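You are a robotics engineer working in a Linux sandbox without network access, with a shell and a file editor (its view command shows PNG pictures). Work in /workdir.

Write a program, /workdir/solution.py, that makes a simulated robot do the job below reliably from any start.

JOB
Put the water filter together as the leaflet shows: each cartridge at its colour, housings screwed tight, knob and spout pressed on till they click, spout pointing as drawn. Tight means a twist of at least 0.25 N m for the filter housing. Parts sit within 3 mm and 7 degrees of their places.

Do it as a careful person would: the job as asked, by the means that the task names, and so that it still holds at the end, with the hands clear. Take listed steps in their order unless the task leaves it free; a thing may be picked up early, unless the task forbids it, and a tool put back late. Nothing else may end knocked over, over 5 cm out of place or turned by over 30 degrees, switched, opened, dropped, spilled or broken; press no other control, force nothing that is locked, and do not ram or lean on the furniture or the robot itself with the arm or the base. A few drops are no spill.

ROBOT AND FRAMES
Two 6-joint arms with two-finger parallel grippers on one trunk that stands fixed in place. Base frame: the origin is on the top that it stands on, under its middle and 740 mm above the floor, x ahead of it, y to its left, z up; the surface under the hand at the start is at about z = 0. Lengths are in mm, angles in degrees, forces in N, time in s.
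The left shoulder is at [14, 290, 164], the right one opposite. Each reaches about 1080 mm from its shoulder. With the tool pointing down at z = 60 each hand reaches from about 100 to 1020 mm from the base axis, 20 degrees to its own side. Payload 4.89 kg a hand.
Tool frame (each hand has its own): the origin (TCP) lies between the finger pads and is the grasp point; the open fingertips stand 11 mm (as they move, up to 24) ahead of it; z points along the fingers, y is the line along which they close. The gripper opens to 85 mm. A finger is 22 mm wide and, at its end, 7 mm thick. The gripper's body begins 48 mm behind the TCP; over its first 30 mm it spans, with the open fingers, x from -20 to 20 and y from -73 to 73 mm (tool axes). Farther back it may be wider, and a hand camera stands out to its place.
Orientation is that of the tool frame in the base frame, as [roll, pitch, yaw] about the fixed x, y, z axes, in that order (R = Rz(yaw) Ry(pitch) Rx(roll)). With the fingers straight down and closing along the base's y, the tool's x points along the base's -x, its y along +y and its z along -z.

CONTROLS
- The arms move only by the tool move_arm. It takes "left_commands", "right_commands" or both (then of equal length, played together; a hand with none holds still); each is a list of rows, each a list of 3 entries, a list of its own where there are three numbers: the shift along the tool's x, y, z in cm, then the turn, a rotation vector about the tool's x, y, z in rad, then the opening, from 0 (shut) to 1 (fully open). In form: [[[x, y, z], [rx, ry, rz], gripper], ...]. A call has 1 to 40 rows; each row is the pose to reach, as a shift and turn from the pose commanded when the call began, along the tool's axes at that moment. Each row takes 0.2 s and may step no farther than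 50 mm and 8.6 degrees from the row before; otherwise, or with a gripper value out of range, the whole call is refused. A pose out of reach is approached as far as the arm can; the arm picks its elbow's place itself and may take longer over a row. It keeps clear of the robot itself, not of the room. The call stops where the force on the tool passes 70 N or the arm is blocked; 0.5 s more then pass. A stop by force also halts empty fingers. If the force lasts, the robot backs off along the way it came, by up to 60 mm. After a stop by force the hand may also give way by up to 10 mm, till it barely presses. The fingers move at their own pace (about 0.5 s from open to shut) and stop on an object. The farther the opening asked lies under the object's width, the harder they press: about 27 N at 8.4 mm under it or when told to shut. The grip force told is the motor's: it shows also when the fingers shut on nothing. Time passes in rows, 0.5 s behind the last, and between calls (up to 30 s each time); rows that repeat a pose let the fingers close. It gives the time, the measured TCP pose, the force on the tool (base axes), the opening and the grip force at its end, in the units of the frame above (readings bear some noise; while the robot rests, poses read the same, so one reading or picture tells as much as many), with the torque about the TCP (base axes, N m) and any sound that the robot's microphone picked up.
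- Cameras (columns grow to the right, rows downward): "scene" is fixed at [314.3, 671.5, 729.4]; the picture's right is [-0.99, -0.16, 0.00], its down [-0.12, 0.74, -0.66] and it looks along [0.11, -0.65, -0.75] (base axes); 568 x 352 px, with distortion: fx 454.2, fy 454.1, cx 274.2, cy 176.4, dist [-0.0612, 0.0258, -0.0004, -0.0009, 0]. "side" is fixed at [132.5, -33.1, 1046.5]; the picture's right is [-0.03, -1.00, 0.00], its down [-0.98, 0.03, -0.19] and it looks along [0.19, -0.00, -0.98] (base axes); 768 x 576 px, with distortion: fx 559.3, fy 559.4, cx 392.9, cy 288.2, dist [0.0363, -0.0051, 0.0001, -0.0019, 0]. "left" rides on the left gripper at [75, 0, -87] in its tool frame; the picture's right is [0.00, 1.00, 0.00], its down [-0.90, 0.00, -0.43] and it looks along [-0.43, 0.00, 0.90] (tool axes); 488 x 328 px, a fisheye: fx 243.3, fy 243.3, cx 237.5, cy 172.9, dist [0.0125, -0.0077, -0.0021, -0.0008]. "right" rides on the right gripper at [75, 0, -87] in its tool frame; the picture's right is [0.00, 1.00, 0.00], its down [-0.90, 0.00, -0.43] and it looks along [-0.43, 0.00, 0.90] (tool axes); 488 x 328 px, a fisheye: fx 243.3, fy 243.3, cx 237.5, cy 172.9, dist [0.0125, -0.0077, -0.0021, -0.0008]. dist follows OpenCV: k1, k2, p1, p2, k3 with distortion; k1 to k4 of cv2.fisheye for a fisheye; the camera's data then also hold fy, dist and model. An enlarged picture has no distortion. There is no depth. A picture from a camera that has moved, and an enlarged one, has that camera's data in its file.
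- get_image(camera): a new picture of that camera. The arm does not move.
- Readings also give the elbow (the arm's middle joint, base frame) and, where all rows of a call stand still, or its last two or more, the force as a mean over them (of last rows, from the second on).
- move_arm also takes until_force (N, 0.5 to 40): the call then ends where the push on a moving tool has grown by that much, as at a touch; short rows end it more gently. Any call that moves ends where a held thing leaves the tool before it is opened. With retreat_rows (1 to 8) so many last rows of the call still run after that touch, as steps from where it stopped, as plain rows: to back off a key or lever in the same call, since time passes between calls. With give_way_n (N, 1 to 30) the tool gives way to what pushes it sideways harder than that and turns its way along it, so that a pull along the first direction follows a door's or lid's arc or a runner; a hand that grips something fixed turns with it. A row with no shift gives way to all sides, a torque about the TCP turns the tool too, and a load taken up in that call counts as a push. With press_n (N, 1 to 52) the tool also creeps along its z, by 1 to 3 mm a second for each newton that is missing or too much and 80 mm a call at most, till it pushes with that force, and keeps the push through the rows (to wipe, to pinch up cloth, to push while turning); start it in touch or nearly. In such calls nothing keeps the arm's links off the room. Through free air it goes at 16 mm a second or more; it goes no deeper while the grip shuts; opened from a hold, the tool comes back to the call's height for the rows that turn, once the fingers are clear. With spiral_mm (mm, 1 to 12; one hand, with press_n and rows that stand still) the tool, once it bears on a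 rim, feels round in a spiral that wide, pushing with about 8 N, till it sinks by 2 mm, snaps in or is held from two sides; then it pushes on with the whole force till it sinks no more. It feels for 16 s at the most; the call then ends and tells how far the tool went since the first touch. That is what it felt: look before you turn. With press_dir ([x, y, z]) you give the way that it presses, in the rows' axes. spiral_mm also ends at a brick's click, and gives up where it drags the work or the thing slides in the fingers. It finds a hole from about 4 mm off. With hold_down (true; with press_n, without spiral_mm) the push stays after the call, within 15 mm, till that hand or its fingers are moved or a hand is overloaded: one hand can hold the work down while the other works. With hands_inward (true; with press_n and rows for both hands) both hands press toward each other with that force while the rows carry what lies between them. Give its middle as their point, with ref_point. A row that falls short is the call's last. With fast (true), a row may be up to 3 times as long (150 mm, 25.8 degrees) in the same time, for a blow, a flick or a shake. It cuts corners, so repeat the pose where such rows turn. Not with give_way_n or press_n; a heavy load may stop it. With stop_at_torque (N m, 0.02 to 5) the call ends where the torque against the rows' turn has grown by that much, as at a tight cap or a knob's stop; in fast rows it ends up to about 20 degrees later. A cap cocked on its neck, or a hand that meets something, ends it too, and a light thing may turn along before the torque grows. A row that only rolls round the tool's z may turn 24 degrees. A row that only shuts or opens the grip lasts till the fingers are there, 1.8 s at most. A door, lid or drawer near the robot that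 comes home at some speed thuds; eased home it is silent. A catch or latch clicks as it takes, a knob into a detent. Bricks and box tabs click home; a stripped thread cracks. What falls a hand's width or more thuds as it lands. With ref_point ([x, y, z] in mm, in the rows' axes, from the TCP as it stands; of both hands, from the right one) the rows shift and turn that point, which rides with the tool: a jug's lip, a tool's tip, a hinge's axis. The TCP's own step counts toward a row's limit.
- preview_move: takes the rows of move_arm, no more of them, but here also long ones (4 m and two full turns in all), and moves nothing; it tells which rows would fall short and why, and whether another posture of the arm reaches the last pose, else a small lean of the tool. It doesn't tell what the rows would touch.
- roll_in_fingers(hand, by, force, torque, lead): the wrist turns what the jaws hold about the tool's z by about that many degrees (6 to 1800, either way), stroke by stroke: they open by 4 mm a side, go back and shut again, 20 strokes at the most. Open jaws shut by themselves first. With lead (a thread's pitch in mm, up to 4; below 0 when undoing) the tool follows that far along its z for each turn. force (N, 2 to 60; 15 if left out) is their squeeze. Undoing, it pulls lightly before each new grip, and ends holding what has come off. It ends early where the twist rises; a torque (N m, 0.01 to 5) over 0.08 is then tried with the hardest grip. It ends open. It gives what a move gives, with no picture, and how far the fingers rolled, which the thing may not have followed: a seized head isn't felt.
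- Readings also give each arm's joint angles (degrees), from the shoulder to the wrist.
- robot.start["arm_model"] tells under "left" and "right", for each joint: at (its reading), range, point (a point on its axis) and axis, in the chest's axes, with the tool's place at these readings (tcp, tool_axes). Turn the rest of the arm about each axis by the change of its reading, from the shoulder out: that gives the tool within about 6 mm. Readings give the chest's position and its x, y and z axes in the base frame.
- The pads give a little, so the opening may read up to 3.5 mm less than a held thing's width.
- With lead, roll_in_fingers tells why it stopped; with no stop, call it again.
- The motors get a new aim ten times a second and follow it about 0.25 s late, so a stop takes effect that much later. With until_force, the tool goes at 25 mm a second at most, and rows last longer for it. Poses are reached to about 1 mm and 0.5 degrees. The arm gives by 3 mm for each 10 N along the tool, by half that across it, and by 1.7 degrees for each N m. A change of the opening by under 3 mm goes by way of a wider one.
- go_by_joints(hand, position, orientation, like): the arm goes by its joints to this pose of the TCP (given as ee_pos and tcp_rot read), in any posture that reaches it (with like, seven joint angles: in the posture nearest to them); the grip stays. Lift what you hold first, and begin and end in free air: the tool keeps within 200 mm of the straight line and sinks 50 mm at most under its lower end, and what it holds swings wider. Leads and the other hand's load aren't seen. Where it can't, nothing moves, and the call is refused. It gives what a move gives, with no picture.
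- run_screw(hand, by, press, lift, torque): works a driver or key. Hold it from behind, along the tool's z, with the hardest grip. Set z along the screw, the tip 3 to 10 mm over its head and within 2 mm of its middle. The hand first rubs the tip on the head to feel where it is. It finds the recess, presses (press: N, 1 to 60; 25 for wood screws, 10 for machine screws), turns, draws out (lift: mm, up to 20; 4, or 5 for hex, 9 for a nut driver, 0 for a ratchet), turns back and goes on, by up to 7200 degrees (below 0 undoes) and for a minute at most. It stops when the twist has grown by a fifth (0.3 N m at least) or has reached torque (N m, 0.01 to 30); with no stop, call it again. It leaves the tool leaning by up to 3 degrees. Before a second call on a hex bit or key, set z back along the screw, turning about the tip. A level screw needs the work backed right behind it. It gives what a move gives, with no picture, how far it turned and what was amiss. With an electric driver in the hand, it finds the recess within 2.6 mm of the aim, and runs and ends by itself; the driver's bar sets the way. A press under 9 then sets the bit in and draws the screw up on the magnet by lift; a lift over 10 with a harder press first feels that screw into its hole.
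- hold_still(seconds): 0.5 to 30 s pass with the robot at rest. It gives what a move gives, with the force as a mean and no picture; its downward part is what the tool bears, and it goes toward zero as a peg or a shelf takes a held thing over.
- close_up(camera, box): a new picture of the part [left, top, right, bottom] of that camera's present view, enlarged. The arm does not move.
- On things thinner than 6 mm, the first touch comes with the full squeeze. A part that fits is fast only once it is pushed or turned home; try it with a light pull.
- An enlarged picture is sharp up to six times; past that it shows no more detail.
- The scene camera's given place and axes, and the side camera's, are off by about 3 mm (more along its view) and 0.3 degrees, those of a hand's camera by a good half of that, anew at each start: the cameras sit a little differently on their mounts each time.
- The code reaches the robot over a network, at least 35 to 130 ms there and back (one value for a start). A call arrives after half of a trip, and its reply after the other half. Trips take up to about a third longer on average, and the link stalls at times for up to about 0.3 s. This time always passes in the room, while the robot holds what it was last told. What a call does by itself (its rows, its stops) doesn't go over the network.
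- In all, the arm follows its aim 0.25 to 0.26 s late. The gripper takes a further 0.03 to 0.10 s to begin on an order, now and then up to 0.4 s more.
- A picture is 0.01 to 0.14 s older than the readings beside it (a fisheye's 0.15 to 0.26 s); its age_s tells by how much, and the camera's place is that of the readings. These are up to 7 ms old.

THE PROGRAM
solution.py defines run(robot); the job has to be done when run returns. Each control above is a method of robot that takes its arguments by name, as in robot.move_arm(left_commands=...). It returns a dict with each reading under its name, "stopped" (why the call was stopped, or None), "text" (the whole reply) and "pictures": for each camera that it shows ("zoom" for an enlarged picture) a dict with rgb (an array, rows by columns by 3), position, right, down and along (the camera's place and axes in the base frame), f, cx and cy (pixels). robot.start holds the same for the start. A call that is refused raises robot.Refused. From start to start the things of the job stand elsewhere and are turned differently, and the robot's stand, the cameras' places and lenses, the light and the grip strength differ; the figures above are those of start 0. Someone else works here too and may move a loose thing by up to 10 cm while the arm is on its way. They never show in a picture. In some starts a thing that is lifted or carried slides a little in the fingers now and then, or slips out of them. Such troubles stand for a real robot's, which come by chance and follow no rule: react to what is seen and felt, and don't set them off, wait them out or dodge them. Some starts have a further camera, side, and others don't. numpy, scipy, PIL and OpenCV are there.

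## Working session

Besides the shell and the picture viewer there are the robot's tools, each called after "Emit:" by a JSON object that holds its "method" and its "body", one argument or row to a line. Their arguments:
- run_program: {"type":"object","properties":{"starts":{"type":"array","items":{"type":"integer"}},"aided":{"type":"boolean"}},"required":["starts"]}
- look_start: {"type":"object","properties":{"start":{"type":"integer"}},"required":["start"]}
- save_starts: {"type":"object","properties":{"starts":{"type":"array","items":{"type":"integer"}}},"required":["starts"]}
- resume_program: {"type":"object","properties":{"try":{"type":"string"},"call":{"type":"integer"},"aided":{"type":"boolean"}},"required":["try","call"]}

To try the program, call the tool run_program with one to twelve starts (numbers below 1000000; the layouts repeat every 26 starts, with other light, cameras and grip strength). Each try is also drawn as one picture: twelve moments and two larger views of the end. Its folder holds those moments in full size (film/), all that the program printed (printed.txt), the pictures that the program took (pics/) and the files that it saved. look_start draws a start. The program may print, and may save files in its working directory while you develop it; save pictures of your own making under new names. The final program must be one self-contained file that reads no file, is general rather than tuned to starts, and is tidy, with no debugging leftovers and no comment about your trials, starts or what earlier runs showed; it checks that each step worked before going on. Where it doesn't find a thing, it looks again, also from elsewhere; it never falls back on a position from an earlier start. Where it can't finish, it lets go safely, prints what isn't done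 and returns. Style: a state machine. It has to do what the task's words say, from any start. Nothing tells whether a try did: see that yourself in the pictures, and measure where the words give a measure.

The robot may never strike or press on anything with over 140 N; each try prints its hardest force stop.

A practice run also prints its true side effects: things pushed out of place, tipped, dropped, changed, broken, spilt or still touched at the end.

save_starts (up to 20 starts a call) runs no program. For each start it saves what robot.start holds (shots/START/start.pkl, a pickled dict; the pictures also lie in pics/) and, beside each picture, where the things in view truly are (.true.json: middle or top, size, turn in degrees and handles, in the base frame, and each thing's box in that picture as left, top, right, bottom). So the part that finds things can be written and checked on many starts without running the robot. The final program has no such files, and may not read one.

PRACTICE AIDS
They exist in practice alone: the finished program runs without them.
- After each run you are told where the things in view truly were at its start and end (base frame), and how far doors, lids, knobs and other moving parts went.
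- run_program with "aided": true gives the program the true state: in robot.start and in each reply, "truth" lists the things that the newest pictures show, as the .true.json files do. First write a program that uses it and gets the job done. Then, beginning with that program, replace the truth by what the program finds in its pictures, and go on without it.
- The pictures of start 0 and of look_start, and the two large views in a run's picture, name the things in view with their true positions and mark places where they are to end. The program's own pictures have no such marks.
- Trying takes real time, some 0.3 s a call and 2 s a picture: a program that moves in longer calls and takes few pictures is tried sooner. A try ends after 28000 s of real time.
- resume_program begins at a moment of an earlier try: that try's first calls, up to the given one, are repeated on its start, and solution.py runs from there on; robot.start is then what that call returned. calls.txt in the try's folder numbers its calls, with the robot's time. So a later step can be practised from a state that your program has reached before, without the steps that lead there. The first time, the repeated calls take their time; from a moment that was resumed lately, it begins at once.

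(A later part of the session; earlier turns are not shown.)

```bash
cd /workdir; cat dev/debug.py dev/x_drop.py dev/x_cfg.py dev/lg.py; for s in 29 32 33 50; do echo == $s; grep -v '^$' runs/022_start$s/printed.txt | uniq -c | head -24 | cut -c1-200; done
```

```text
import pickle as _pickle, time as _time, traceback as _tb
np.set_printoptions(precision=1, suppress=True, linewidth=200)
_LOG = open('log.txt', 'w'); _VIEWS = []; _S = dict(t0=_time.time(), job=None, state='', n=0, truth=[])
_PEND = []
def _log(*a):
    if _PEND: print(*max(_PEND, key=lambda p: p[1])[2], '(%d)' % len(_PEND), file=_LOG); _PEND.clear()
    if a: print(*a, file=_LOG, flush=True)
_STD = ('time_s', 'left_', 'right_', 'chest ', 'left joints', 'right joints')
_call = Rig.call
def _dcall(self, control, **kw):
    _S['n'] += 1
    try: r = _call(self, control, **kw)
    except self.robot.Refused as e:
        _log('   #%d REFUSED' % _S['n'], control, str(e)[:200]); raise
    if r.get('truth'): _S['truth'] = r['truth']
    ex = ' | '.join(l for l in r['text'].split('\n') if not l.startswith(_STD)).replace("the force on the tool changed by as much as was asked; the commanded pose now lies on the row's line, as far along as the tool got", 'touch')
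    opts = {k: v for k, v in kw.items() if not k.endswith('commands') and k != 'press_dir'}
    if control in ('move_arm', 'roll_in_fingers', 'hold_still'):
        k = kw.get('hand') or ('left' if 'left_commands' in kw else 'right')
        _log('   #%d %s%d' % (_S['n'], k[0], len(kw.get(k + '_commands', ''))), opts or '', r[k + '_ee_pos'], r[k + '_tcp_rot'], 'F', r[k + '_ft_force'], 'Mz', r[k + '_moment'][2], 'gap', r[k + '_finger_gap'], ex[:400])
    elif control == 'preview_move' and 'every row' not in r['text']: _log('   #%d preview' % _S['n'], ex[:300])
    return r
Rig.call = _dcall
_look = Arm.look
def _dlook(self, box=None):
    _S['truth'] = []
    v = _look(self, box); J = _S['job']; v.index = len(_VIEWS)
    ser = lambda t: (t.kind.name, t.pose.p.copy(), t.pose.R.copy())
    _VIEWS.append(dict(state=_S['state'], side=self.side, call=_S['n'], done=11 - len(J.steps), rgb=v.rgb.astype(np.uint8), truth=_S['truth'],
        view={k: (x.p, x.R) if isinstance(x, Pose) else x for k, x in v.__dict__.items() if k not in ('rgb', 'light', 'shades')},
        things=[ser(t) for t in J.scene.things], load=self.load and ser(self.load), fits=[]))
    _log('   #%d look %d' % (_S['n'], v.index))
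    return v
Arm.look = _dlook
def _note(v, kind, guess, f, held, extra=''):
    P = v.tool @ f.pose if held else f.pose
    _VIEWS[v.index]['fits'].append((kind.name, P.p, P.R, f.support, held))
    key = {'yellow': 'sediment', 'black': 'carbon', 'green': 'mineral'}.get(kind.name.split()[0], kind.name)
    mid = P((27.5, 0, 81) if kind is SPOUT else (0, 8.5, 32) if key == 'base' else (0, 0, kind.height / 2))
    tr = [t for t in _VIEWS[v.index]['truth'] if t['name'].replace('cartridge', '').strip().endswith(key)]
    t = min(tr, key=lambda t: norm(mid - t['centre']), default=None)
    if _S['state'] != 'survey' or f.support > .3 and kind.width:
        if _PEND and _PEND[0][0] != (kind.name, extra[:1]): _log()
        _PEND.append(((kind.name, extra[:1]), f.support, ('     fit v%d %s%s sup %.2f ev %.0f at %s moved %s turned %.1f' % (v.index, kind.name, ' HELD' * held, f.support, f.evidence, P.p, f.pose.p - guess.p, turn_angle(f.pose.R @ guess.R.T)),
         'err %s tilt %.1f/%s' % (mid - t['centre'], P.tilt, t['tilt']) if t else '', extra)))
_fit, _best_fit = fit, best_fit
def fit(views, thing, spread, reach, others=(), held=False, **kw):
    f = _fit(views, thing, spread, reach, others, held, **kw)
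    if not _S.get('quiet'): _note(views[-1], thing.kind, thing.pose, f, held, 'mount %s' % (CAMERA.inverse() @ f.mount).p if kw else '')
    return f
def best_fit(views, kind, guesses, spread, reach, others=(), held=False):
    _S['quiet'] = True; f = _best_fit(views, kind, guesses, spread, reach, others, held); _S['quiet'] = False
    _note(views[-1], kind, guesses[0], f, held); return f
_hd = has_hole
def has_hole(v, end, r):
    d = _hd(v, end, r); _log('     hole v%d %d' % (v.index, d)); return d
def _wrap(name):
    inner = getattr(Job, name)
    def state(self):
        _S['state'] = name
        _log('%s %s t=%.0f real=%.0f #%d' % (name.upper(), '[%d %s sb%s]' % (11 - len(self.steps), self.step.kind.name, self.step.setbacks) if self.steps else '', self.rig.reply['time_s'], _time.time() - _S['t0'], _S['n']))
        try: out = inner(self)
        except Exception as e:
            _log('!!!', name, type(e).__name__, e); raise
        if name == 'survey': _log('     scene', '; '.join('%s%s %s' % (t.kind.name[:9], ' LYING' * int(t.is_lying), t.pose.p.round()) for t in self.scene.things[1:]))
        if name == 'inspect': _log('     parts', '; '.join('%s tilt %.0f axis %.0f' % (t.middle.round(), t.pose.tilt, heading(t.pose.axis)) for t in self.scene.parts(self.step.kind)))
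        if name == 'choose' and out is State.AIM: _log('     grasp', self.arm.side, self.grip.goal.name, 'slant %.0f cost %.0f' % (slant(self.grip.tool), self.grip.cost), self.grip.tool.p)
        return out
    setattr(Job, name, state)
for _s in State:
    if _s is not State.END: _wrap(_s.name.lower())
def run(robot):
    J = _S['job'] = Job(robot)
    try:
        if '_setup' in globals(): _setup(J)
        J.run()
    except Exception: _log(_tb.format_exc()); print(_tb.format_exc()[-600:])
    finally:
        _pickle.dump(_VIEWS, open('views.pkl', 'wb')); print('t', J.rig.reply['time_s'], 'real', round(_time.time() - _S['t0']), 'calls', _S['n'])


def _setup(J):
    import zlib
    rng = np.random.default_rng(zlib.crc32(J.rig.robot.start['pictures']['scene']['rgb'].tobytes()) + _SALT)
    plan = _PLANS[rng.integers(len(_PLANS))]
    def steps(c):
        S = {'s': [Step(SEAL, n) for n in NECKS], 'c': [Step(*p) for p in zip(c, NECKS)], 'h': [Step(HOUSING, n) for n in NECKS],
             'k': [Step(KNOB, STEM)], 'p': [Step(SPOUT, SOCKET)]}
        return [s for k in plan for s in S[k.lower()]]
    Job.leaflet_steps = staticmethod(steps); J.steps = steps(CARTRIDGES)
    complete = J.scene.complete; ALL = [SEAL] * 3 + CARTRIDGES + [HOUSING] * 3 + [KNOB, SPOUT]
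    J.scene.complete = lambda views, kinds: complete(views, kinds if J.arm.is_calibrated or J.arm.other.is_calibrated else ALL)
    letter = lambda k: 'S' if k is SEAL else 'H' if k is HOUSING else 'K' if k is KNOB else 'P' if k is SPOUT else 'C'
    done = set(); follow = Arm.follow; print('plan', plan)
    def follow2(arm, poses):
        if not arm.load or id(J.step) in done or letter(J.step.kind) not in plan: return follow(arm, poses)
        done.add(id(J.step)); _KEEP.append(J.step)
        k = 0 if rng.random() < 0.55 else int(rng.integers(1, len(poses) + 1))
        if k: follow(arm, poses[:k])
        a = rng.uniform(0, 6.3); tip = rng.uniform(4, 16) if J.step.kind is not KNOB else rng.uniform(10, 32)
        arm.glide(Pose(arm.aim.p, turn(vec(np.cos(a), np.sin(a), 0), tip) @ arm.aim.R))
        _log('DROP', J.step.kind.name, 'at', arm.held[0].pose.p, 'row', k, 'of', len(poses)); print('DROP', J.step.kind.name, arm.held[0].pose.p.round())
        arm.opening = arm.load.kind.width + 8
        arm.rig.call('move_arm', **arm.rows([arm.aim] * 3))
        arm.load = None; J.scene.upset = True; arm.track()
        raise Setback('dropped on purpose')
    Arm.follow = follow2
_KEEP = []
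_SALT, _PLANS = 0, ['C', 'C', 'cH', 'H']
import sys,re
L=open(f'/workdir/runs/{sys.argv[1]}/log.txt').read().split('\n')
a=int(sys.argv[2]); b=int(sys.argv[3]); w=int(sys.argv[4]) if len(sys.argv)>4 else 200
n=0
for l in L:
    m=re.search(r'#(\d+)',l)
    if m: n=int(m.group(1))
    if a<=n<=b and not re.match(r'\s+#\d+ look',l):
        l=re.sub(r'head pan, tilt: \[[^]]*\]( \| )?','',l); l=re.sub(r' Mz \S+','',l); l=re.sub(r' real=\d+','',l); l=re.sub(r'\s+',' ',l)
        l=re.sub(r'(-?\d+)\.\d(?=[,\]])',r'\1',l) if l.startswith(' #') else l
        print(l[:w])
== 29
      1 plan cH
      1 DROP housing [404. -19. 209.]
      1 carry: dropped on purpose
      1 DROP housing [ 321. -168.   49.]
      1 carry: dropped on purpose
      1 set_down: the right arm did not get to its goal: out of reach
     10 survey: the right arm finds no way to its resting place
      1 finish: the right arm finds no way to its resting place
      1 Not done: the housing at (-35, 0) on the base.
      1 Not done: the housing at (50, 0) on the base.
      1 t 428.7 real 1037 calls 322
== 32
      1 plan H
      1 DROP housing [235.  11. 121.]
      1 carry: dropped on purpose
      1 set_down: the right arm did not get to its goal: out of reach
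      1 DROP housing [260.  -1.  94.]
      1 carry: dropped on purpose
      1 set_down: the right arm did not get to its goal: out of reach
     10 survey: the right arm finds no way to its resting place
      1 finish: the right arm finds no way to its resting place
      1 Not done: the housing at (-35, 0) on the base.
      1 Not done: the housing at (50, 0) on the base.
      1 t 379.0 real 902 calls 272
== 33
      1 plan C
      1 DROP yellow cartridge [341. 525.  47.]
      1 carry: dropped on purpose
      1 DROP black cartridge [504. 400.  48.]
      1 carry: dropped on purpose
      1 grasp: the fingers met something on their way to the black cartridge
      2 grasp: the fingers did not close on the black cartridge
      1 aim: the black cartridge is not where it was seen
      1 grasp: the fingers did not close on the black cartridge
      1 inspect: the black cartridge is not where it seemed to be
      4 grasp: the fingers did not close on the black cartridge
      1 aim: the black cartridge is not where it was seen
      1 Not done: the black cartridge at (-35, 0) on the base.
      1 Not done: the green cartridge at (50, 0) on the base.
      1 t 696.8 real 1348 calls 418
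== 50
      1 plan C
      1 DROP yellow cartridge [398. 483.  50.]
      1 carry: dropped on purpose
      1 DROP black cartridge [363. 210.  79.]
      1 carry: dropped on purpose
      1 DROP green cartridge [199. 444.  51.]
      1 carry: dropped on purpose
      1 inspect: the right arm did not get to its goal: stopped in row 21 (right hand): the arm was blocked (arm near the robot's body); the commanded pose is now the measured one
     11 grasp: the fingers met something on their way to the green cartridge
      1 Not done: the green cartridge at (50, 0) on the base.
      1 t 679.1 real 1297 calls 489
```

```bash
cd /workdir; grep -n '!!!' runs/022_start29/log.txt | head -5; python3 dev/lg.py 022_start29 270 322 260 | head -60
```

```text
146:!!! carry Setback dropped on purpose
238:!!! carry Setback dropped on purpose
283:!!! set_down Setback the right arm did not get to its goal: out of reach
296:!!! survey Setback the right arm finds no way to its resting place
309:!!! survey Setback the right arm finds no way to its resting place
 #270 preview right hand would fall short: row 1, 2, 3, 4, 5, 6, 7, 8, 9 (row 1: the arm would meet the robot's body; short by 19.0 mm and 0.0 degrees; another posture of the arm reaches the last pose)
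 #271 preview right hand would fall short: row 1, 2 (row 1: the arm would meet the robot's body; short by 19.0 mm and 0.0 degrees; another posture of the arm reaches the last pose)
 #272 preview right hand would fall short: row 1, 2, 3, 4, 5 (row 1: the arm would meet the robot's body; short by 19.0 mm and 0.0 degrees; another posture of the arm reaches the last pose)
 #273 preview right hand would fall short: row 1, 2, 3, 4, 5, 6, 7, 8, 9 (row 1: the arm would meet the robot's body; short by 19.0 mm and 0.0 degrees; another posture of the arm reaches the last pose)
!!! survey Setback the right arm finds no way to its resting place
RECOVER [9 housing sb8.5] t=429 #273
 #274 preview right hand would fall short: row 1 (row 1: the arm would meet the robot's body; short by 60.0 mm and 0.0 degrees; no clear posture reaches the last pose from here; it does with the tool turned by [-8, 0, -13] degrees about the base axes)
SURVEY [9 housing sb8.5] t=429 #274
 #275 preview right hand would fall short: row 1, 2 (row 1: the arm would meet the robot's body; short by 19.0 mm and 0.0 degrees; another posture of the arm reaches the last pose)
 #276 preview right hand would fall short: row 1, 2, 3, 4, 5 (row 1: the arm would meet the robot's body; short by 19.0 mm and 0.0 degrees; another posture of the arm reaches the last pose)
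 #277 preview right hand would fall short: row 1, 2, 3, 4, 5, 6, 7, 8, 9 (row 1: the arm would meet the robot's body; short by 19.0 mm and 0.0 degrees; another posture of the arm reaches the last pose)
 #278 preview right hand would fall short: row 1, 2 (row 1: the arm would meet the robot's body; short by 19.0 mm and 0.0 degrees; another posture of the arm reaches the last pose)
 #279 preview right hand would fall short: row 1, 2, 3, 4, 5 (row 1: the arm would meet the robot's body; short by 19.0 mm and 0.0 degrees; another posture of the arm reaches the last pose)
 #280 preview right hand would fall short: row 1, 2, 3, 4, 5, 6, 7, 8, 9 (row 1: the arm would meet the robot's body; short by 19.0 mm and 0.0 degrees; another posture of the arm reaches the last pose)
 #281 preview right hand would fall short: row 1, 2 (row 1: the arm would meet the robot's body; short by 19.0 mm and 0.0 degrees; another posture of the arm reaches the last pose)
 #282 preview right hand would fall short: row 1, 2, 3, 4, 5 (row 1: the arm would meet the robot's body; short by 19.0 mm and 0.0 degrees; another posture of the arm reaches the last pose)
 #283 preview right hand would fall short: row 1, 2, 3, 4, 5, 6, 7, 8, 9 (row 1: the arm would meet the robot's body; short by 19.0 mm and 0.0 degrees; another posture of the arm reaches the last pose)
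!!! survey Setback the right arm finds no way to its resting place
RECOVER [9 housing sb9.5] t=429 #283
 #284 preview right hand would fall short: row 1 (row 1: the arm would meet the robot's body; short by 60.0 mm and 0.0 degrees; no clear posture reaches the last pose from here; it does with the tool turned by [-8, 0, -13] degrees about the base axes)
SURVEY [9 housing sb9.5] t=429 #284
 #285 preview right hand would fall short: row 1, 2 (row 1: the arm would meet the robot's body; short by 19.0 mm and 0.0 degrees; another posture of the arm reaches the last pose)
 #286 preview right hand would fall short: row 1, 2, 3, 4, 5 (row 1: the arm would meet the robot's body; short by 19.0 mm and 0.0 degrees; another posture of the arm reaches the last pose)
 #287 preview right hand would fall short: row 1, 2, 3, 4, 5, 6, 7, 8, 9 (row 1: the arm would meet the robot's body; short by 19.0 mm and 0.0 degrees; another posture of the arm reaches the last pose)
 #288 preview right hand would fall short: row 1, 2 (row 1: the arm would meet the robot's body; short by 19.0 mm and 0.0 degrees; another posture of the arm reaches the last pose)
 #289 preview right hand would fall short: row 1, 2, 3, 4, 5 (row 1: the arm would meet the robot's body; short by 19.0 mm and 0.0 degrees; another posture of the arm reaches the last pose)
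 #290 preview right hand would fall short: row 1, 2, 3, 4, 5, 6, 7, 8, 9 (row 1: the arm would meet the robot's body; short by 19.0 mm and 0.0 degrees; another posture of the arm reaches the last pose)
 #291 preview right hand would fall short: row 1, 2 (row 1: the arm would meet the robot's body; short by 19.0 mm and 0.0 degrees; another posture of the arm reaches the last pose)
 #292 preview right hand would fall short: row 1, 2, 3, 4, 5 (row 1: the arm would meet the robot's body; short by 19.0 mm and 0.0 degrees; another posture of the arm reaches the last pose)
 #293 preview right hand would fall short: row 1, 2, 3, 4, 5, 6, 7, 8, 9 (row 1: the arm would meet the robot's body; short by 19.0 mm and 0.0 degrees; another posture of the arm reaches the last pose)
!!! survey Setback the right arm finds no way to its resting place
RECOVER [9 housing sb10.5] t=429 #293
 #294 preview right hand would fall short: row 1 (row 1: the arm would meet the robot's body; short by 60.0 mm and 0.0 degrees; no clear posture reaches the last pose from here; it does with the tool turned by [-8, 0, -13] degrees about the base axes)
SURVEY [9 housing sb10.5] t=429 #294
 #295 preview right hand would fall short: row 1, 2 (row 1: the arm would meet the robot's body; short by 19.0 mm and 0.0 degrees; another posture of the arm reaches the last pose)
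 #296 preview right hand would fall short: row 1, 2, 3, 4, 5 (row 1: the arm would meet the robot's body; short by 19.0 mm and 0.0 degrees; another posture of the arm reaches the last pose)
 #297 preview right hand would fall short: row 1, 2, 3, 4, 5, 6, 7, 8, 9 (row 1: the arm would meet the robot's body; short by 19.0 mm and 0.0 degrees; another posture of the arm reaches the last pose)
 #298 preview right hand would fall short: row 1, 2 (row 1: the arm would meet the robot's body; short by 19.0 mm and 0.0 degrees; another posture of the arm reaches the last pose)
 #299 preview right hand would fall short: row 1, 2, 3, 4, 5 (row 1: the arm would meet the robot's body; short by 19.0 mm and 0.0 degrees; another posture of the arm reaches the last pose)
 #300 preview right hand would fall short: row 1, 2, 3, 4, 5, 6, 7, 8, 9 (row 1: the arm would meet the robot's body; short by 19.0 mm and 0.0 degrees; another posture of the arm reaches the last pose)
 #301 preview right hand would fall short: row 1, 2 (row 1: the arm would meet the robot's body; short by 19.0 mm and 0.0 degrees; another posture of the arm reaches the last pose)
 #302 preview right hand would fall short: row 1, 2, 3, 4, 5 (row 1: the arm would meet the robot's body; short by 19.0 mm and 0.0 degrees; another posture of the arm reaches the last pose)
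 #303 preview right hand would fall short: row 1, 2, 3, 4, 5, 6, 7, 8, 9 (row 1: the arm would meet the robot's body; short by 19.0 mm and 0.0 degrees; another posture of the arm reaches the last pose)
!!! survey Setback the right arm finds no way to its resting place
RECOVER [9 housing sb11.5] t=429 #303
 #304 preview right hand would fall short: row 1 (row 1: the arm would meet the robot's body; short by 60.0 mm and 0.0 degrees; no clear posture reaches the last pose from here; it does with the tool turned by [-8, 0, -13] degrees about the base axes)
SURVEY [9 housing sb11.5] t=429 #304
 #305 preview right hand would fall short: row 1, 2 (row 1: the arm would meet the robot's body; short by 19.0 mm and 0.0 degrees; another posture of the arm reaches the last pose)
 #306 preview right hand would fall short: row 1, 2, 3, 4, 5 (row 1: the arm would meet the robot's body; short by 19.0 mm and 0.0 degrees; another posture of the arm reaches the last pose)
 #307 preview right hand would fall short: row 1, 2, 3, 4, 5, 6, 7, 8, 9 (row 1: the arm would meet the robot's body; short by 19.0 mm and 0.0 degrees; another posture of the arm reaches the last pose)
 #308 preview right hand would fall short: row 1, 2 (row 1: the arm would meet the robot's body; short by 19.0 mm and 0.0 degrees; another posture of the arm reaches the last pose)
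 #309 preview right hand would fall short: row 1, 2, 3, 4, 5 (row 1: the arm would meet the robot's body; short by 19.0 mm and 0.0 degrees; another posture of the arm reaches the last pose)
 #310 preview right hand would fall short: row 1, 2, 3, 4, 5, 6, 7, 8, 9 (row 1: the arm would meet the robot's body; short by 19.0 mm and 0.0 degrees; another posture of the arm reaches the last pose)
 #311 preview right hand would fall short: row 1, 2 (row 1: the arm would meet the robot's body; short by 19.0 mm and 0.0 degrees; another posture of the arm reaches the last pose)
 #312 preview right hand would fall short: row 1, 2, 3, 4, 5 (row 1: the arm would meet the robot's body; short by 19.0 mm and 0.0 degrees; another posture of the arm reaches the last pose)
 #313 preview right hand would fall short: row 1, 2, 3, 4, 5, 6, 7, 8, 9 (row 1: the arm would meet the robot's body; short by 19.0 mm and 0.0 degrees; another posture of the arm reaches the last pose)
!!! survey Setback the right arm finds no way to its resting place
FINISH [9 housing sb12.5] t=429 #313
 #314 preview right hand would fall short: row 1, 2 (row 1: the arm would meet the robot's body; short by 19.0 mm and 0.0 degrees; another posture of the arm reaches the last pose)
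 #315 preview right hand would fall short: row 1, 2, 3, 4, 5 (row 1: the arm would meet the robot's body; short by 19.0 mm and 0.0 degrees; another posture of the arm reaches the last pose)
```

```bash
cd /workdir; sed -n 268,290p runs/022_start29/log.txt | cut -c1-330; echo; grep -n -B6 -A3 '!!! set_down' runs/022_start32/log.txt | cut -c1-330
```

```text
     fit v42 housing sup 0.85 ev 60 at [ -49.9 -318.1   23. ] moved [-0.1 -0.8  0. ] turned 0.2 err [-0.4 -0.1 -1. ] tilt 87.1/90  (1)
GRASP [9 housing sb1] t=408 real=918 #201
   #202 r1  [-94.9, -223.7, 81.5] [179.7, -26.8, -64.8] F [0.1, -0.2, -0.4] Mz 0.01 gap 73.3 
   #203 r10 {'until_force': 4} [-93.6, -223.9, 33.0] [179.6, -27.0, -64.8] F [0.5, 0.0, -0.2] Mz 0.01 gap 73.3 
   #204 r1  [-93.8, -223.6, 33.2] [179.5, -27.4, -64.7] F [0.0, 0.1, 0.6] Mz 0.02 gap 53.3 
   #205 r5  [-94.3, -222.6, 81.5] [179.5, -27.3, -64.7] F [0.0, 0.1, -0.9] Mz -0.03 gap 53.3 
CARRY [9 housing sb1] t=415 real=930 #205
   #206 preview right hand would fall short: row 21, 22 (row 21: the arm would meet the robot's body; short by 36.0 mm and 0.0 degrees; another posture of the arm reaches the last pose)
   #207 preview right hand would fall short: row 21, 22 (row 21: the arm would meet the robot's body; short by 36.0 mm and 0.0 degrees; another posture of the arm reaches the last pose)
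   #208 preview right hand would fall short: row 22, 23 (row 22: the arm would meet the robot's body; short by 38.0 mm and 0.0 degrees; another posture of the arm reaches the last pose)
   #210 r21  [169.7, -160.1, 165.0] [180.0, 59.7, -179.8] F [-0.3, -0.5, -0.3] Mz -0.04 gap 53.3 
SET_DOWN [9 housing sb1] t=421 real=944 #210
   #211 r30 {'until_force': 3} [169.8, -159.3, 105.8] [-179.9, 59.7, -179.8] F [-0.6, 0.4, 0.3] Mz 0.02 gap 53.3 stopped in row 27 (right hand): touch
   #212 r1  [169.8, -159.4, 105.8] [-179.9, 59.7, -179.8] F [0.0, -0.4, -0.4] Mz -0.05 gap 73.7 
   #213 r5  [171.0, -159.1, 125.5] [-179.9, 59.7, -179.8] F [-0.7, -0.4, 0.0] Mz 0.01 gap 73.7 right hand out of reach, approached as far as the arm can: row 2 (row 2: the arm would meet the robot's body; short by 11.0 mm and 0.0 degrees)
!!! set_down Setback the right arm did not get to its goal: out of reach
RECOVER [9 housing sb2.5] t=429 real=959 #213
   #214 preview right hand would fall short: row 1 (row 1: the arm would meet the robot's body; short by 60.0 mm and 0.0 degrees; no clear posture reaches the last pose from here; it does with the tool turned by [-8.0, 0.0, -13.0] degrees about the base axes)
SURVEY [9 housing sb2.5] t=429 real=959 #214
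   #215 preview right hand would fall short: row 1, 2 (row 1: the arm would meet the robot's body; short by 19.0 mm and 0.0 degrees; another posture of the arm reaches the last pose)
   #216 preview right hand would fall short: row 1, 2, 3, 4, 5 (row 1: the arm would meet the robot's body; short by 19.0 mm and 0.0 degrees; another posture of the arm reaches the last pose)
   #217 preview right hand would fall short: row 1, 2, 3, 4, 5, 6, 7, 8, 9 (row 1: the arm would meet the robot's body; short by 19.0 mm and 0.0 degrees; another posture of the arm reaches the last pose)
   #218 preview right hand would fall short: row 1, 2 (row 1: the arm would meet the robot's body; short by 19.0 mm and 0.0 degrees; another posture of the arm reaches the last pose)

81-CARRY [8 housing sb1] t=120 real=279 #76
82-   #78 r23  [160.0, -119.3, 166.9] [179.6, 60.5, -180.0] F [-0.3, 0.0, -1.7] Mz -0.01 gap 53.9 
83-SET_DOWN [8 housing sb1] t=126 real=291 #78
84-   #79 r30 {'until_force': 3} [159.8, -118.9, 106.5] [179.8, 60.6, 179.6] F [-0.5, -0.6, 0.3] Mz 0.01 gap 53.9 stopped in row 28 (right hand): touch
85-   #80 r1  [159.8, -118.9, 106.5] [179.6, 60.1, 179.5] F [-0.1, 0.5, -0.5] Mz -0.02 gap 73.2 
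86-   #81 r5  [159.6, -119.2, 143.7] [179.6, 60.1, 179.5] F [-0.3, -0.5, 0.1] Mz 0.02 gap 73.2 right hand out of reach, approached as far as the arm can: row 3 (row 3: the arm would meet the robot's body; short by 7.0 mm and 0.0 degrees)
87:!!! set_down Setback the right arm did not get to its goal: out of reach
88-RECOVER [8 housing sb2.5] t=134 real=307 #81
89-   #82 preview right hand would fall short: row 1 (row 1: the arm would meet the robot's body; short by 61.0 mm and 0.0 degrees; no clear posture reaches the last pose from here; it does with the tool turned by [-5.0, 11.0, -9.0] degrees about the base axes)
90-SURVEY [8 housing sb2.5] t=134 real=308 #82
--
189-CARRY [9 housing sb1] t=366 real=798 #158
190-   #160 r23  [157.8, -159.8, 165.9] [180.0, 60.1, -179.8] F [-0.4, -0.5, -0.2] Mz -0.02 gap 53.2 
191-SET_DOWN [9 housing sb1] t=371 real=811 #160
192-   #161 r30 {'until_force': 3} [160.6, -159.2, 105.2] [179.9, 60.1, -179.8] F [-0.8, 0.4, 0.9] Mz 0.06 gap 53.2 stopped in row 28 (right hand): touch
193-   #162 r1  [160.6, -159.2, 105.2] [180.0, 60.1, -179.8] F [0.3, 0.2, -0.1] Mz -0.02 gap 73.5 
194-   #163 r5  [160.5, -159.2, 124.7] [180.0, 60.1, -179.7] F [0.1, -0.5, -0.3] Mz 0.03 gap 73.5 right hand out of reach, approached as far as the arm can: row 2 (row 2: the arm would meet the robot's body; short by 10.0 mm and 0.0 degrees)
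195:!!! set_down Setback the right arm did not get to its goal: out of reach
196-RECOVER [9 housing sb2.5] t=379 real=826 #163
197-   #164 preview right hand would fall short: row 1 (row 1: the arm would meet the robot's body; short by 51.0 mm and 0.0 degrees; no clear posture reaches the last pose from here; it does with the tool turned by [-7.0, 0.0, -13.0] degrees about the base axes)
198-SURVEY [9 housing sb2.5] t=379 real=827 #164
```

```bash
cd /workdir; grep -n 'DROP' runs/022_start33/log.txt; python3 dev/lg.py 022_start33 115 230 210 | grep -v preview | head -110
```

```text
48:DROP yellow cartridge at [340.8 524.6  46.9] row 0 of 7
144:DROP black cartridge at [503.6 400.1  48.2] row 0 of 10
 #116 l1 [498, 406, 132] [-175, 3, -179] F [1, 0, -0] gap 35.4 
DROP black cartridge at [503.6 400.1 48.2] row 0 of 10
 #117 l3 [498, 406, 132] [-175, 3, -179] F [0, -0, -0] gap 44.1 
!!! carry Setback dropped on purpose
RECOVER [9 black cartridge sb1] t=172 #117
 #119 l5 [497, 407, 193] [-175, 3, -179] F [0, 0, -0] gap 44.1 
SURVEY [9 black cartridge sb1] t=174 #119
 #121 l10 [383, 240, 429] [-180, -14, -179] F [0, 0, 1] gap 44.1 
 #124 l11 [111, 178, 622] [179, -0, 135] F [-0, 0, 0] gap 44.1 
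 #126 r10 [387, -140, 429] [-180, -15, -180] F [0, -0, -1] gap 85.2 
 scene base [403. 178. 0.]; leaflet [535. 150. 0.]; seal boar [265. 201. 0.]; spout hol [ 521. -147. 0.]; seal [259. 275. 17.]; seal [269. 129. 17.]; seal [264. 202. 17.]; green car [299. 398. -0.]; housing [41
CHOOSE [9 black cartridge sb1] t=182 #127
INSPECT [9 black cartridge sb1] t=182 #127
 #129 r10 [112, -177, 621] [179, -0, -135] F [-0, 0, -0] gap 85.2 
 #131 l19 [476, 265, 106] [179, -19, 90] F [-0, 1, -0] gap 85.2 
 fit v32 black cartridge sup 0.37 ev 39 at [494.5 360.8 12.2] moved [-6.7 85.9 -5.4] turned 172.3 err [ 0.5 3.4 19.3] tilt 56.1/90 (2)
 #135 l23 [489, 263, 122] [174, 19, -106] F [0, 0, 0] gap 85.2 
 #136 l4 [491, 263, 124] [179, 20, -90] F [0, -1, 0] gap 85.2 
 fit v34 black cartridge sup 0.10 ev -12 at [490.5 285.8 62.3] moved [ 0. -0.4 0. ] turned 0.0 err [ 0.6 3.1 19.3] tilt 123.9/90 (1)
 hole v34 0
 parts [493. 323. 37.] tilt 56 axis -93
CHOOSE [9 black cartridge sb1] t=204 #138
 #140 l7 [492, 299, 123] [168, -4, -100] F [0, 1, 0] gap 54.4 
 grasp left UPRIGHT slant 12 cost 101 [493.1 299.8 62.3]
AIM [9 black cartridge sb1] t=209 #140
 fit v35 black cartridge sup 0.31 ev 13 at [494.7 361.1 12.2] moved [0.2 0.3 0. ] turned 3.5 err [ 2.9 3.7 19.3] tilt 56.1/90 (1)
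GRASP [9 black cartridge sb1] t=209 #142
 #143 l1 [496, 299, 109] [168, -4, -96] F [-0, 0, -0] gap 54.4 
 #144 l10 {'until_force': 4} [498, 300, 63] [168, -4, -96] F [-0, -0, 1] gap 54.4 stopped in row 10 (left hand): touch
!!! grasp Setback the fingers met something on their way to the black cartridge
RECOVER [9 black cartridge sb2] t=213 #144
 #146 l5 [496, 299, 122] [168, -4, -96] F [0, -1, -0] gap 54.4 
SURVEY [9 black cartridge sb2] t=215 #146
 #148 l13 [386, 240, 430] [-179, -15, 180] F [-0, 0, 0] gap 54.4 
 #151 l11 [111, 178, 622] [-180, -0, 134] F [0, 0, 0] gap 54.4 
 #153 r10 [386, -141, 428] [-180, -15, -180] F [-0, -0, 0] gap 85.2 
 scene base [403. 179. 0.]; leaflet [535. 148. 0.]; seal boar [264. 202. 0.]; spout hol [ 521. -147. 0.]; seal [259. 275. 17.]; seal [269. 129. 17.]; seal [264. 202. 17.]; green car [299. 398. -0.]; housing [41
CHOOSE [9 black cartridge sb2] t=224 #154
 #156 r10 [112, -179, 621] [180, -0, -134] F [0, 0, 0] gap 85.2 
 #158 l19 [496, 302, 124] [-168, 4, 83] F [-0, 0, -0] gap 54.4 
 grasp left UPRIGHT slant 12 cost 124 [497.7 300.3 65.7]
AIM [9 black cartridge sb2] t=236 #158
 fit v38 black cartridge sup 0.18 ev -3 at [494. 361. 12.2] moved [-0.6 -0.1 0. ] turned 1.8 err [ 1.1 3.6 19.3] tilt 56.1/90 (1)
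GRASP [9 black cartridge sb2] t=236 #160
 #161 l1 [494, 300, 112] [-168, 4, 81] F [0, -1, -0] gap 54.4 
 #162 l10 {'until_force': 4} [494, 300, 66] [-168, 4, 81] F [0, 0, 0] gap 54.4 
 #163 l1 [494, 300, 66] [-168, 4, 81] F [0, -0, 0] gap 26.9 
!!! grasp Setback the fingers did not close on the black cartridge
RECOVER [9 black cartridge sb3] t=241 #163
 #164 l1 [494, 300, 66] [-168, 4, 81] F [0, -0, 0] gap 54.4 
 #166 l5 [494, 300, 125] [-168, 4, 81] F [0, 0, -0] gap 54.4 
SURVEY [9 black cartridge sb3] t=244 #166
 #168 l15 [387, 238, 430] [179, -14, 179] F [-0, -0, 0] gap 54.4 
 #171 l11 [112, 178, 624] [-180, -0, 135] F [0, 0, -0] gap 54.4 
 #173 r10 [386, -140, 430] [179, -15, 179] F [0, 1, 0] gap 85.2 
 scene base [404. 178. 0.]; leaflet [535. 150. 0.]; seal boar [264. 202. 0.]; spout hol [ 522. -146. 0.]; seal [259. 275. 17.]; seal [269. 129. 17.]; seal [264. 202. 17.]; green car [299. 398. -0.]; housing [41
CHOOSE [9 black cartridge sb3] t=253 #174
INSPECT [9 black cartridge sb3] t=253 #174
 #176 r10 [110, -177, 621] [179, 0, -134] F [-0, 0, 0] gap 85.2 
 #178 l19 [487, 312, 108] [179, -20, -120] F [-0, 0, -0] gap 85.2 
 fit v42 black cartridge sup 0.30 ev 39 at [494.5 358.5 15.5] moved [22.6 82.7 -2.1] turned 179.1 err [-0.3 0.7 21.6] tilt 57.5/90 (2)
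 #182 l12 [488, 261, 126] [-179, 20, -89] F [-0, 0, 0] gap 85.2 
 fit v44 black cartridge sup 0.07 ev -11 at [489. 281.6 63.8] moved [ 0.2 -1.2 0. ] turned 0.0 err [-0.1 -0.5 21.6] tilt 122.5/90 (1)
 hole v44 1
 parts [492. 321. 40.] tilt 122 axis 86
CHOOSE [9 black cartridge sb3] t=271 #184
 #186 l14 [489, 302, 123] [-176, -32, -94] F [-0, -0, -0] gap 54.2 
 grasp left ON_SIDE slant 33 cost 65 [489.7 301.2 62.9]
AIM [9 black cartridge sb3] t=278 #186
 fit v45 black cartridge sup 0.43 ev 30 at [495. 284.7 63.8] moved [6.2 1.9 0. ] turned 5.0 err [ 2.6 2.7 21.6] tilt 122.5/90 (1)
GRASP [9 black cartridge sb3] t=278 #188
 #189 l1 [493, 303, 110] [-177, -32, -89] F [-0, 0, -0] gap 54.2 
 #190 l10 {'until_force': 4} [494, 302, 62] [-177, -32, -89] F [-0, -0, 0] gap 54.2 
 #191 l1 [494, 302, 62] [-177, -32, -89] F [0, 0, -0] gap 27.4 
!!! grasp Setback the fingers did not close on the black cartridge
RECOVER [9 black cartridge sb4] t=283 #191
 #192 l1 [494, 302, 62] [-177, -32, -89] F [-0, 0, -0] gap 54.5 
 #194 l5 [494, 301, 122] [-177, -32, -89] F [-0, 0, -0] gap 54.5 
SURVEY [9 black cartridge sb4] t=286 #194
 #196 l14 [383, 241, 427] [179, -14, 179] F [0, 0, 0] gap 54.5 
 #199 l11 [109, 175, 621] [179, -0, 135] F [-0, 0, 0] gap 54.5 
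 #201 r10 [383, -141, 428] [180, -15, 179] F [0, -0, 0] gap 85.2 
 scene base [404. 179. 0.]; leaflet [538. 151. 0.]; seal boar [264. 201. -0.]; spout hol [ 522. -146. 0.]; seal [259. 275. 17.]; seal [269. 129. 17.]; seal [264. 202. 17.]; green car [299. 398. -0.]; housing [4
CHOOSE [9 black cartridge sb4] t=295 #202
INSPECT [9 black cartridge sb4] t=295 #202
 #204 r10 [111, -177, 620] [-180, 0, -135] F [0, -0, -0] gap 85.2 
 #206 l19 [488, 314, 108] [179, -20, -120] F [0, 0, 0] gap 85.1 
 fit v49 black cartridge sup 0.23 ev 36 at [494.6 358.8 15.3] moved [24.8 82.7 -2.3] turned 179.0 err [-0.1 1. 21.6] tilt 57.2/90 (2)
 #210 l12 [490, 261, 127] [-179, 20, -89] F [-0, 0, -0] gap 85.1 
 fit v51 black cartridge sup 0.08 ev -7 at [489. 281.3 64. ] moved [-0.2 -2. 0. ] turned 0.0 err [-0.3 -0.9 21.6] tilt 122.8/90 (1)
 hole v51 1
 parts [492. 321. 40.] tilt 123 axis 86
CHOOSE [9 black cartridge sb4] t=313 #212
 #214 l25 [482, 295, 153] [-168, 24, 110] F [0, 0, 0] gap 54.4 
 #215 l6 [491, 302, 123] [177, 32, 85] F [-0, -0, 0] gap 54.4 
 grasp left ON_SIDE slant 33 cost 69 [490.1 301.6 63. ]
AIM [9 black cartridge sb4] t=324 #215
 fit v52 black cartridge sup 0.06 ev -13 at [488.9 287.6 64. ] moved [-0.3 4.3 0. ] turned 2.6 err [ 1.3 5.1 21.6] tilt 122.8/90 (1)
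!!! aim Setback the black cartridge is not where it was seen
RECOVER [9 black cartridge sb5] t=324 #216
 #218 l5 [490, 301, 182] [177, 32, 85] F [-0, -0, -0] gap 54.4 
SURVEY [9 black cartridge sb5] t=340 #218
 #220 l16 [385, 240, 429] [179, -15, -179] F [-0, -0, 0] gap 54.4 
 #223 l11 [112, 180, 621] [180, 0, 135] F [0, -1, 0] gap 54.4 
 #225 r10 [386, -137, 428] [-179, -15, -179] F [0, 0, 0] gap 85.2 
 scene base [403. 180. 0.]; leaflet [535. 148. 0.]; seal boar [265. 201. -0.]; spout hol [ 522. -147. 0.]; seal [259. 275. 17.]; seal [269. 129. 17.]; seal [264. 202. 17.]; green car [299. 398. -0.]; housing [4
CHOOSE [9 black cartridge sb5] t=350 #226
INSPECT [9 black cartridge sb5] t=350 #226
 #228 r10 [112, -181, 624] [-179, 0, -135] F [-0, -0, -0] gap 85.2 
 #230 l19 [473, 266, 108] [-179, -19, 89] F [-1, -0, -0] gap 85.1 
```

```bash
cd /workdir; cat dev/vw.py; python3 dev/vw.py 3 480 022_start33:31 022_start33:32 022_start33:35 022_start33:41 022_start33:42 022_start33:44
```

```text
from ds import *
load_src(globals()); G=globals()
KINDS={k.name:k for k in [BASE,LEAFLET,BOARD,HOLDER,SEAL,*CARTRIDGES,HOUSING,KNOB,SPOUT,SURROUNDINGS,UNSEEN]}
_c={}
def views(run):
    if run not in _c: _c[run]=pickle.load(open(glob.glob(f'/workdir/runs/{run}*/views.pkl' if '_' not in run else f'/workdir/runs/{run}/views.pkl')[0],'rb'))
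    return _c[run]
def th(t): return Thing(KINDS[t[0]],Pose(t[1],t[2]))
def getview(e):
    v=View.__new__(View); v.__dict__.update({k:Pose(*x) if k in('tool','mount') else x for k,x in e['view'].items()})
    v.rgb=e['rgb'].astype(np.float32); v.light=np.log(cv2.GaussianBlur(v.rgb,(0,0),0.6)+4); v.shades={}
    return v
def scene(e):
    S=Scene()
    for t in map(th,e['things']):
        if t.kind.width: S.loose.append(t)
        else: setattr(S,{BASE:'base',LEAFLET:'leaflet',BOARD:'board',HOLDER:'holder'}.get(t.kind,'bounds'),t)
    for st in Job.leaflet_steps(CARTRIDGES)[:e['done']]:
        p=Thing(st.kind,Pose()); S.loose.append(p); S.mount(p,st.spot)
    return S
if __name__=='__main__':
    ims=[];lab=[]
    for a in sys.argv[3:]:
        run,i=a.split(':'); e=views(run)[int(i)]; v=getview(e); best={}
        for f in e['fits']:
            if f[3]>=best.get(f[0],(0,0,0,-1))[3]: best[f[0]]=f
        ims.append(draw(G,v,[th(f) for f in best.values()] if not i.startswith('+') else [])); lab.append(f"{a} {e['state']}")
    mont(ims,'/tmp/m.png',int(sys.argv[1]),int(sys.argv[2]),lab)
```

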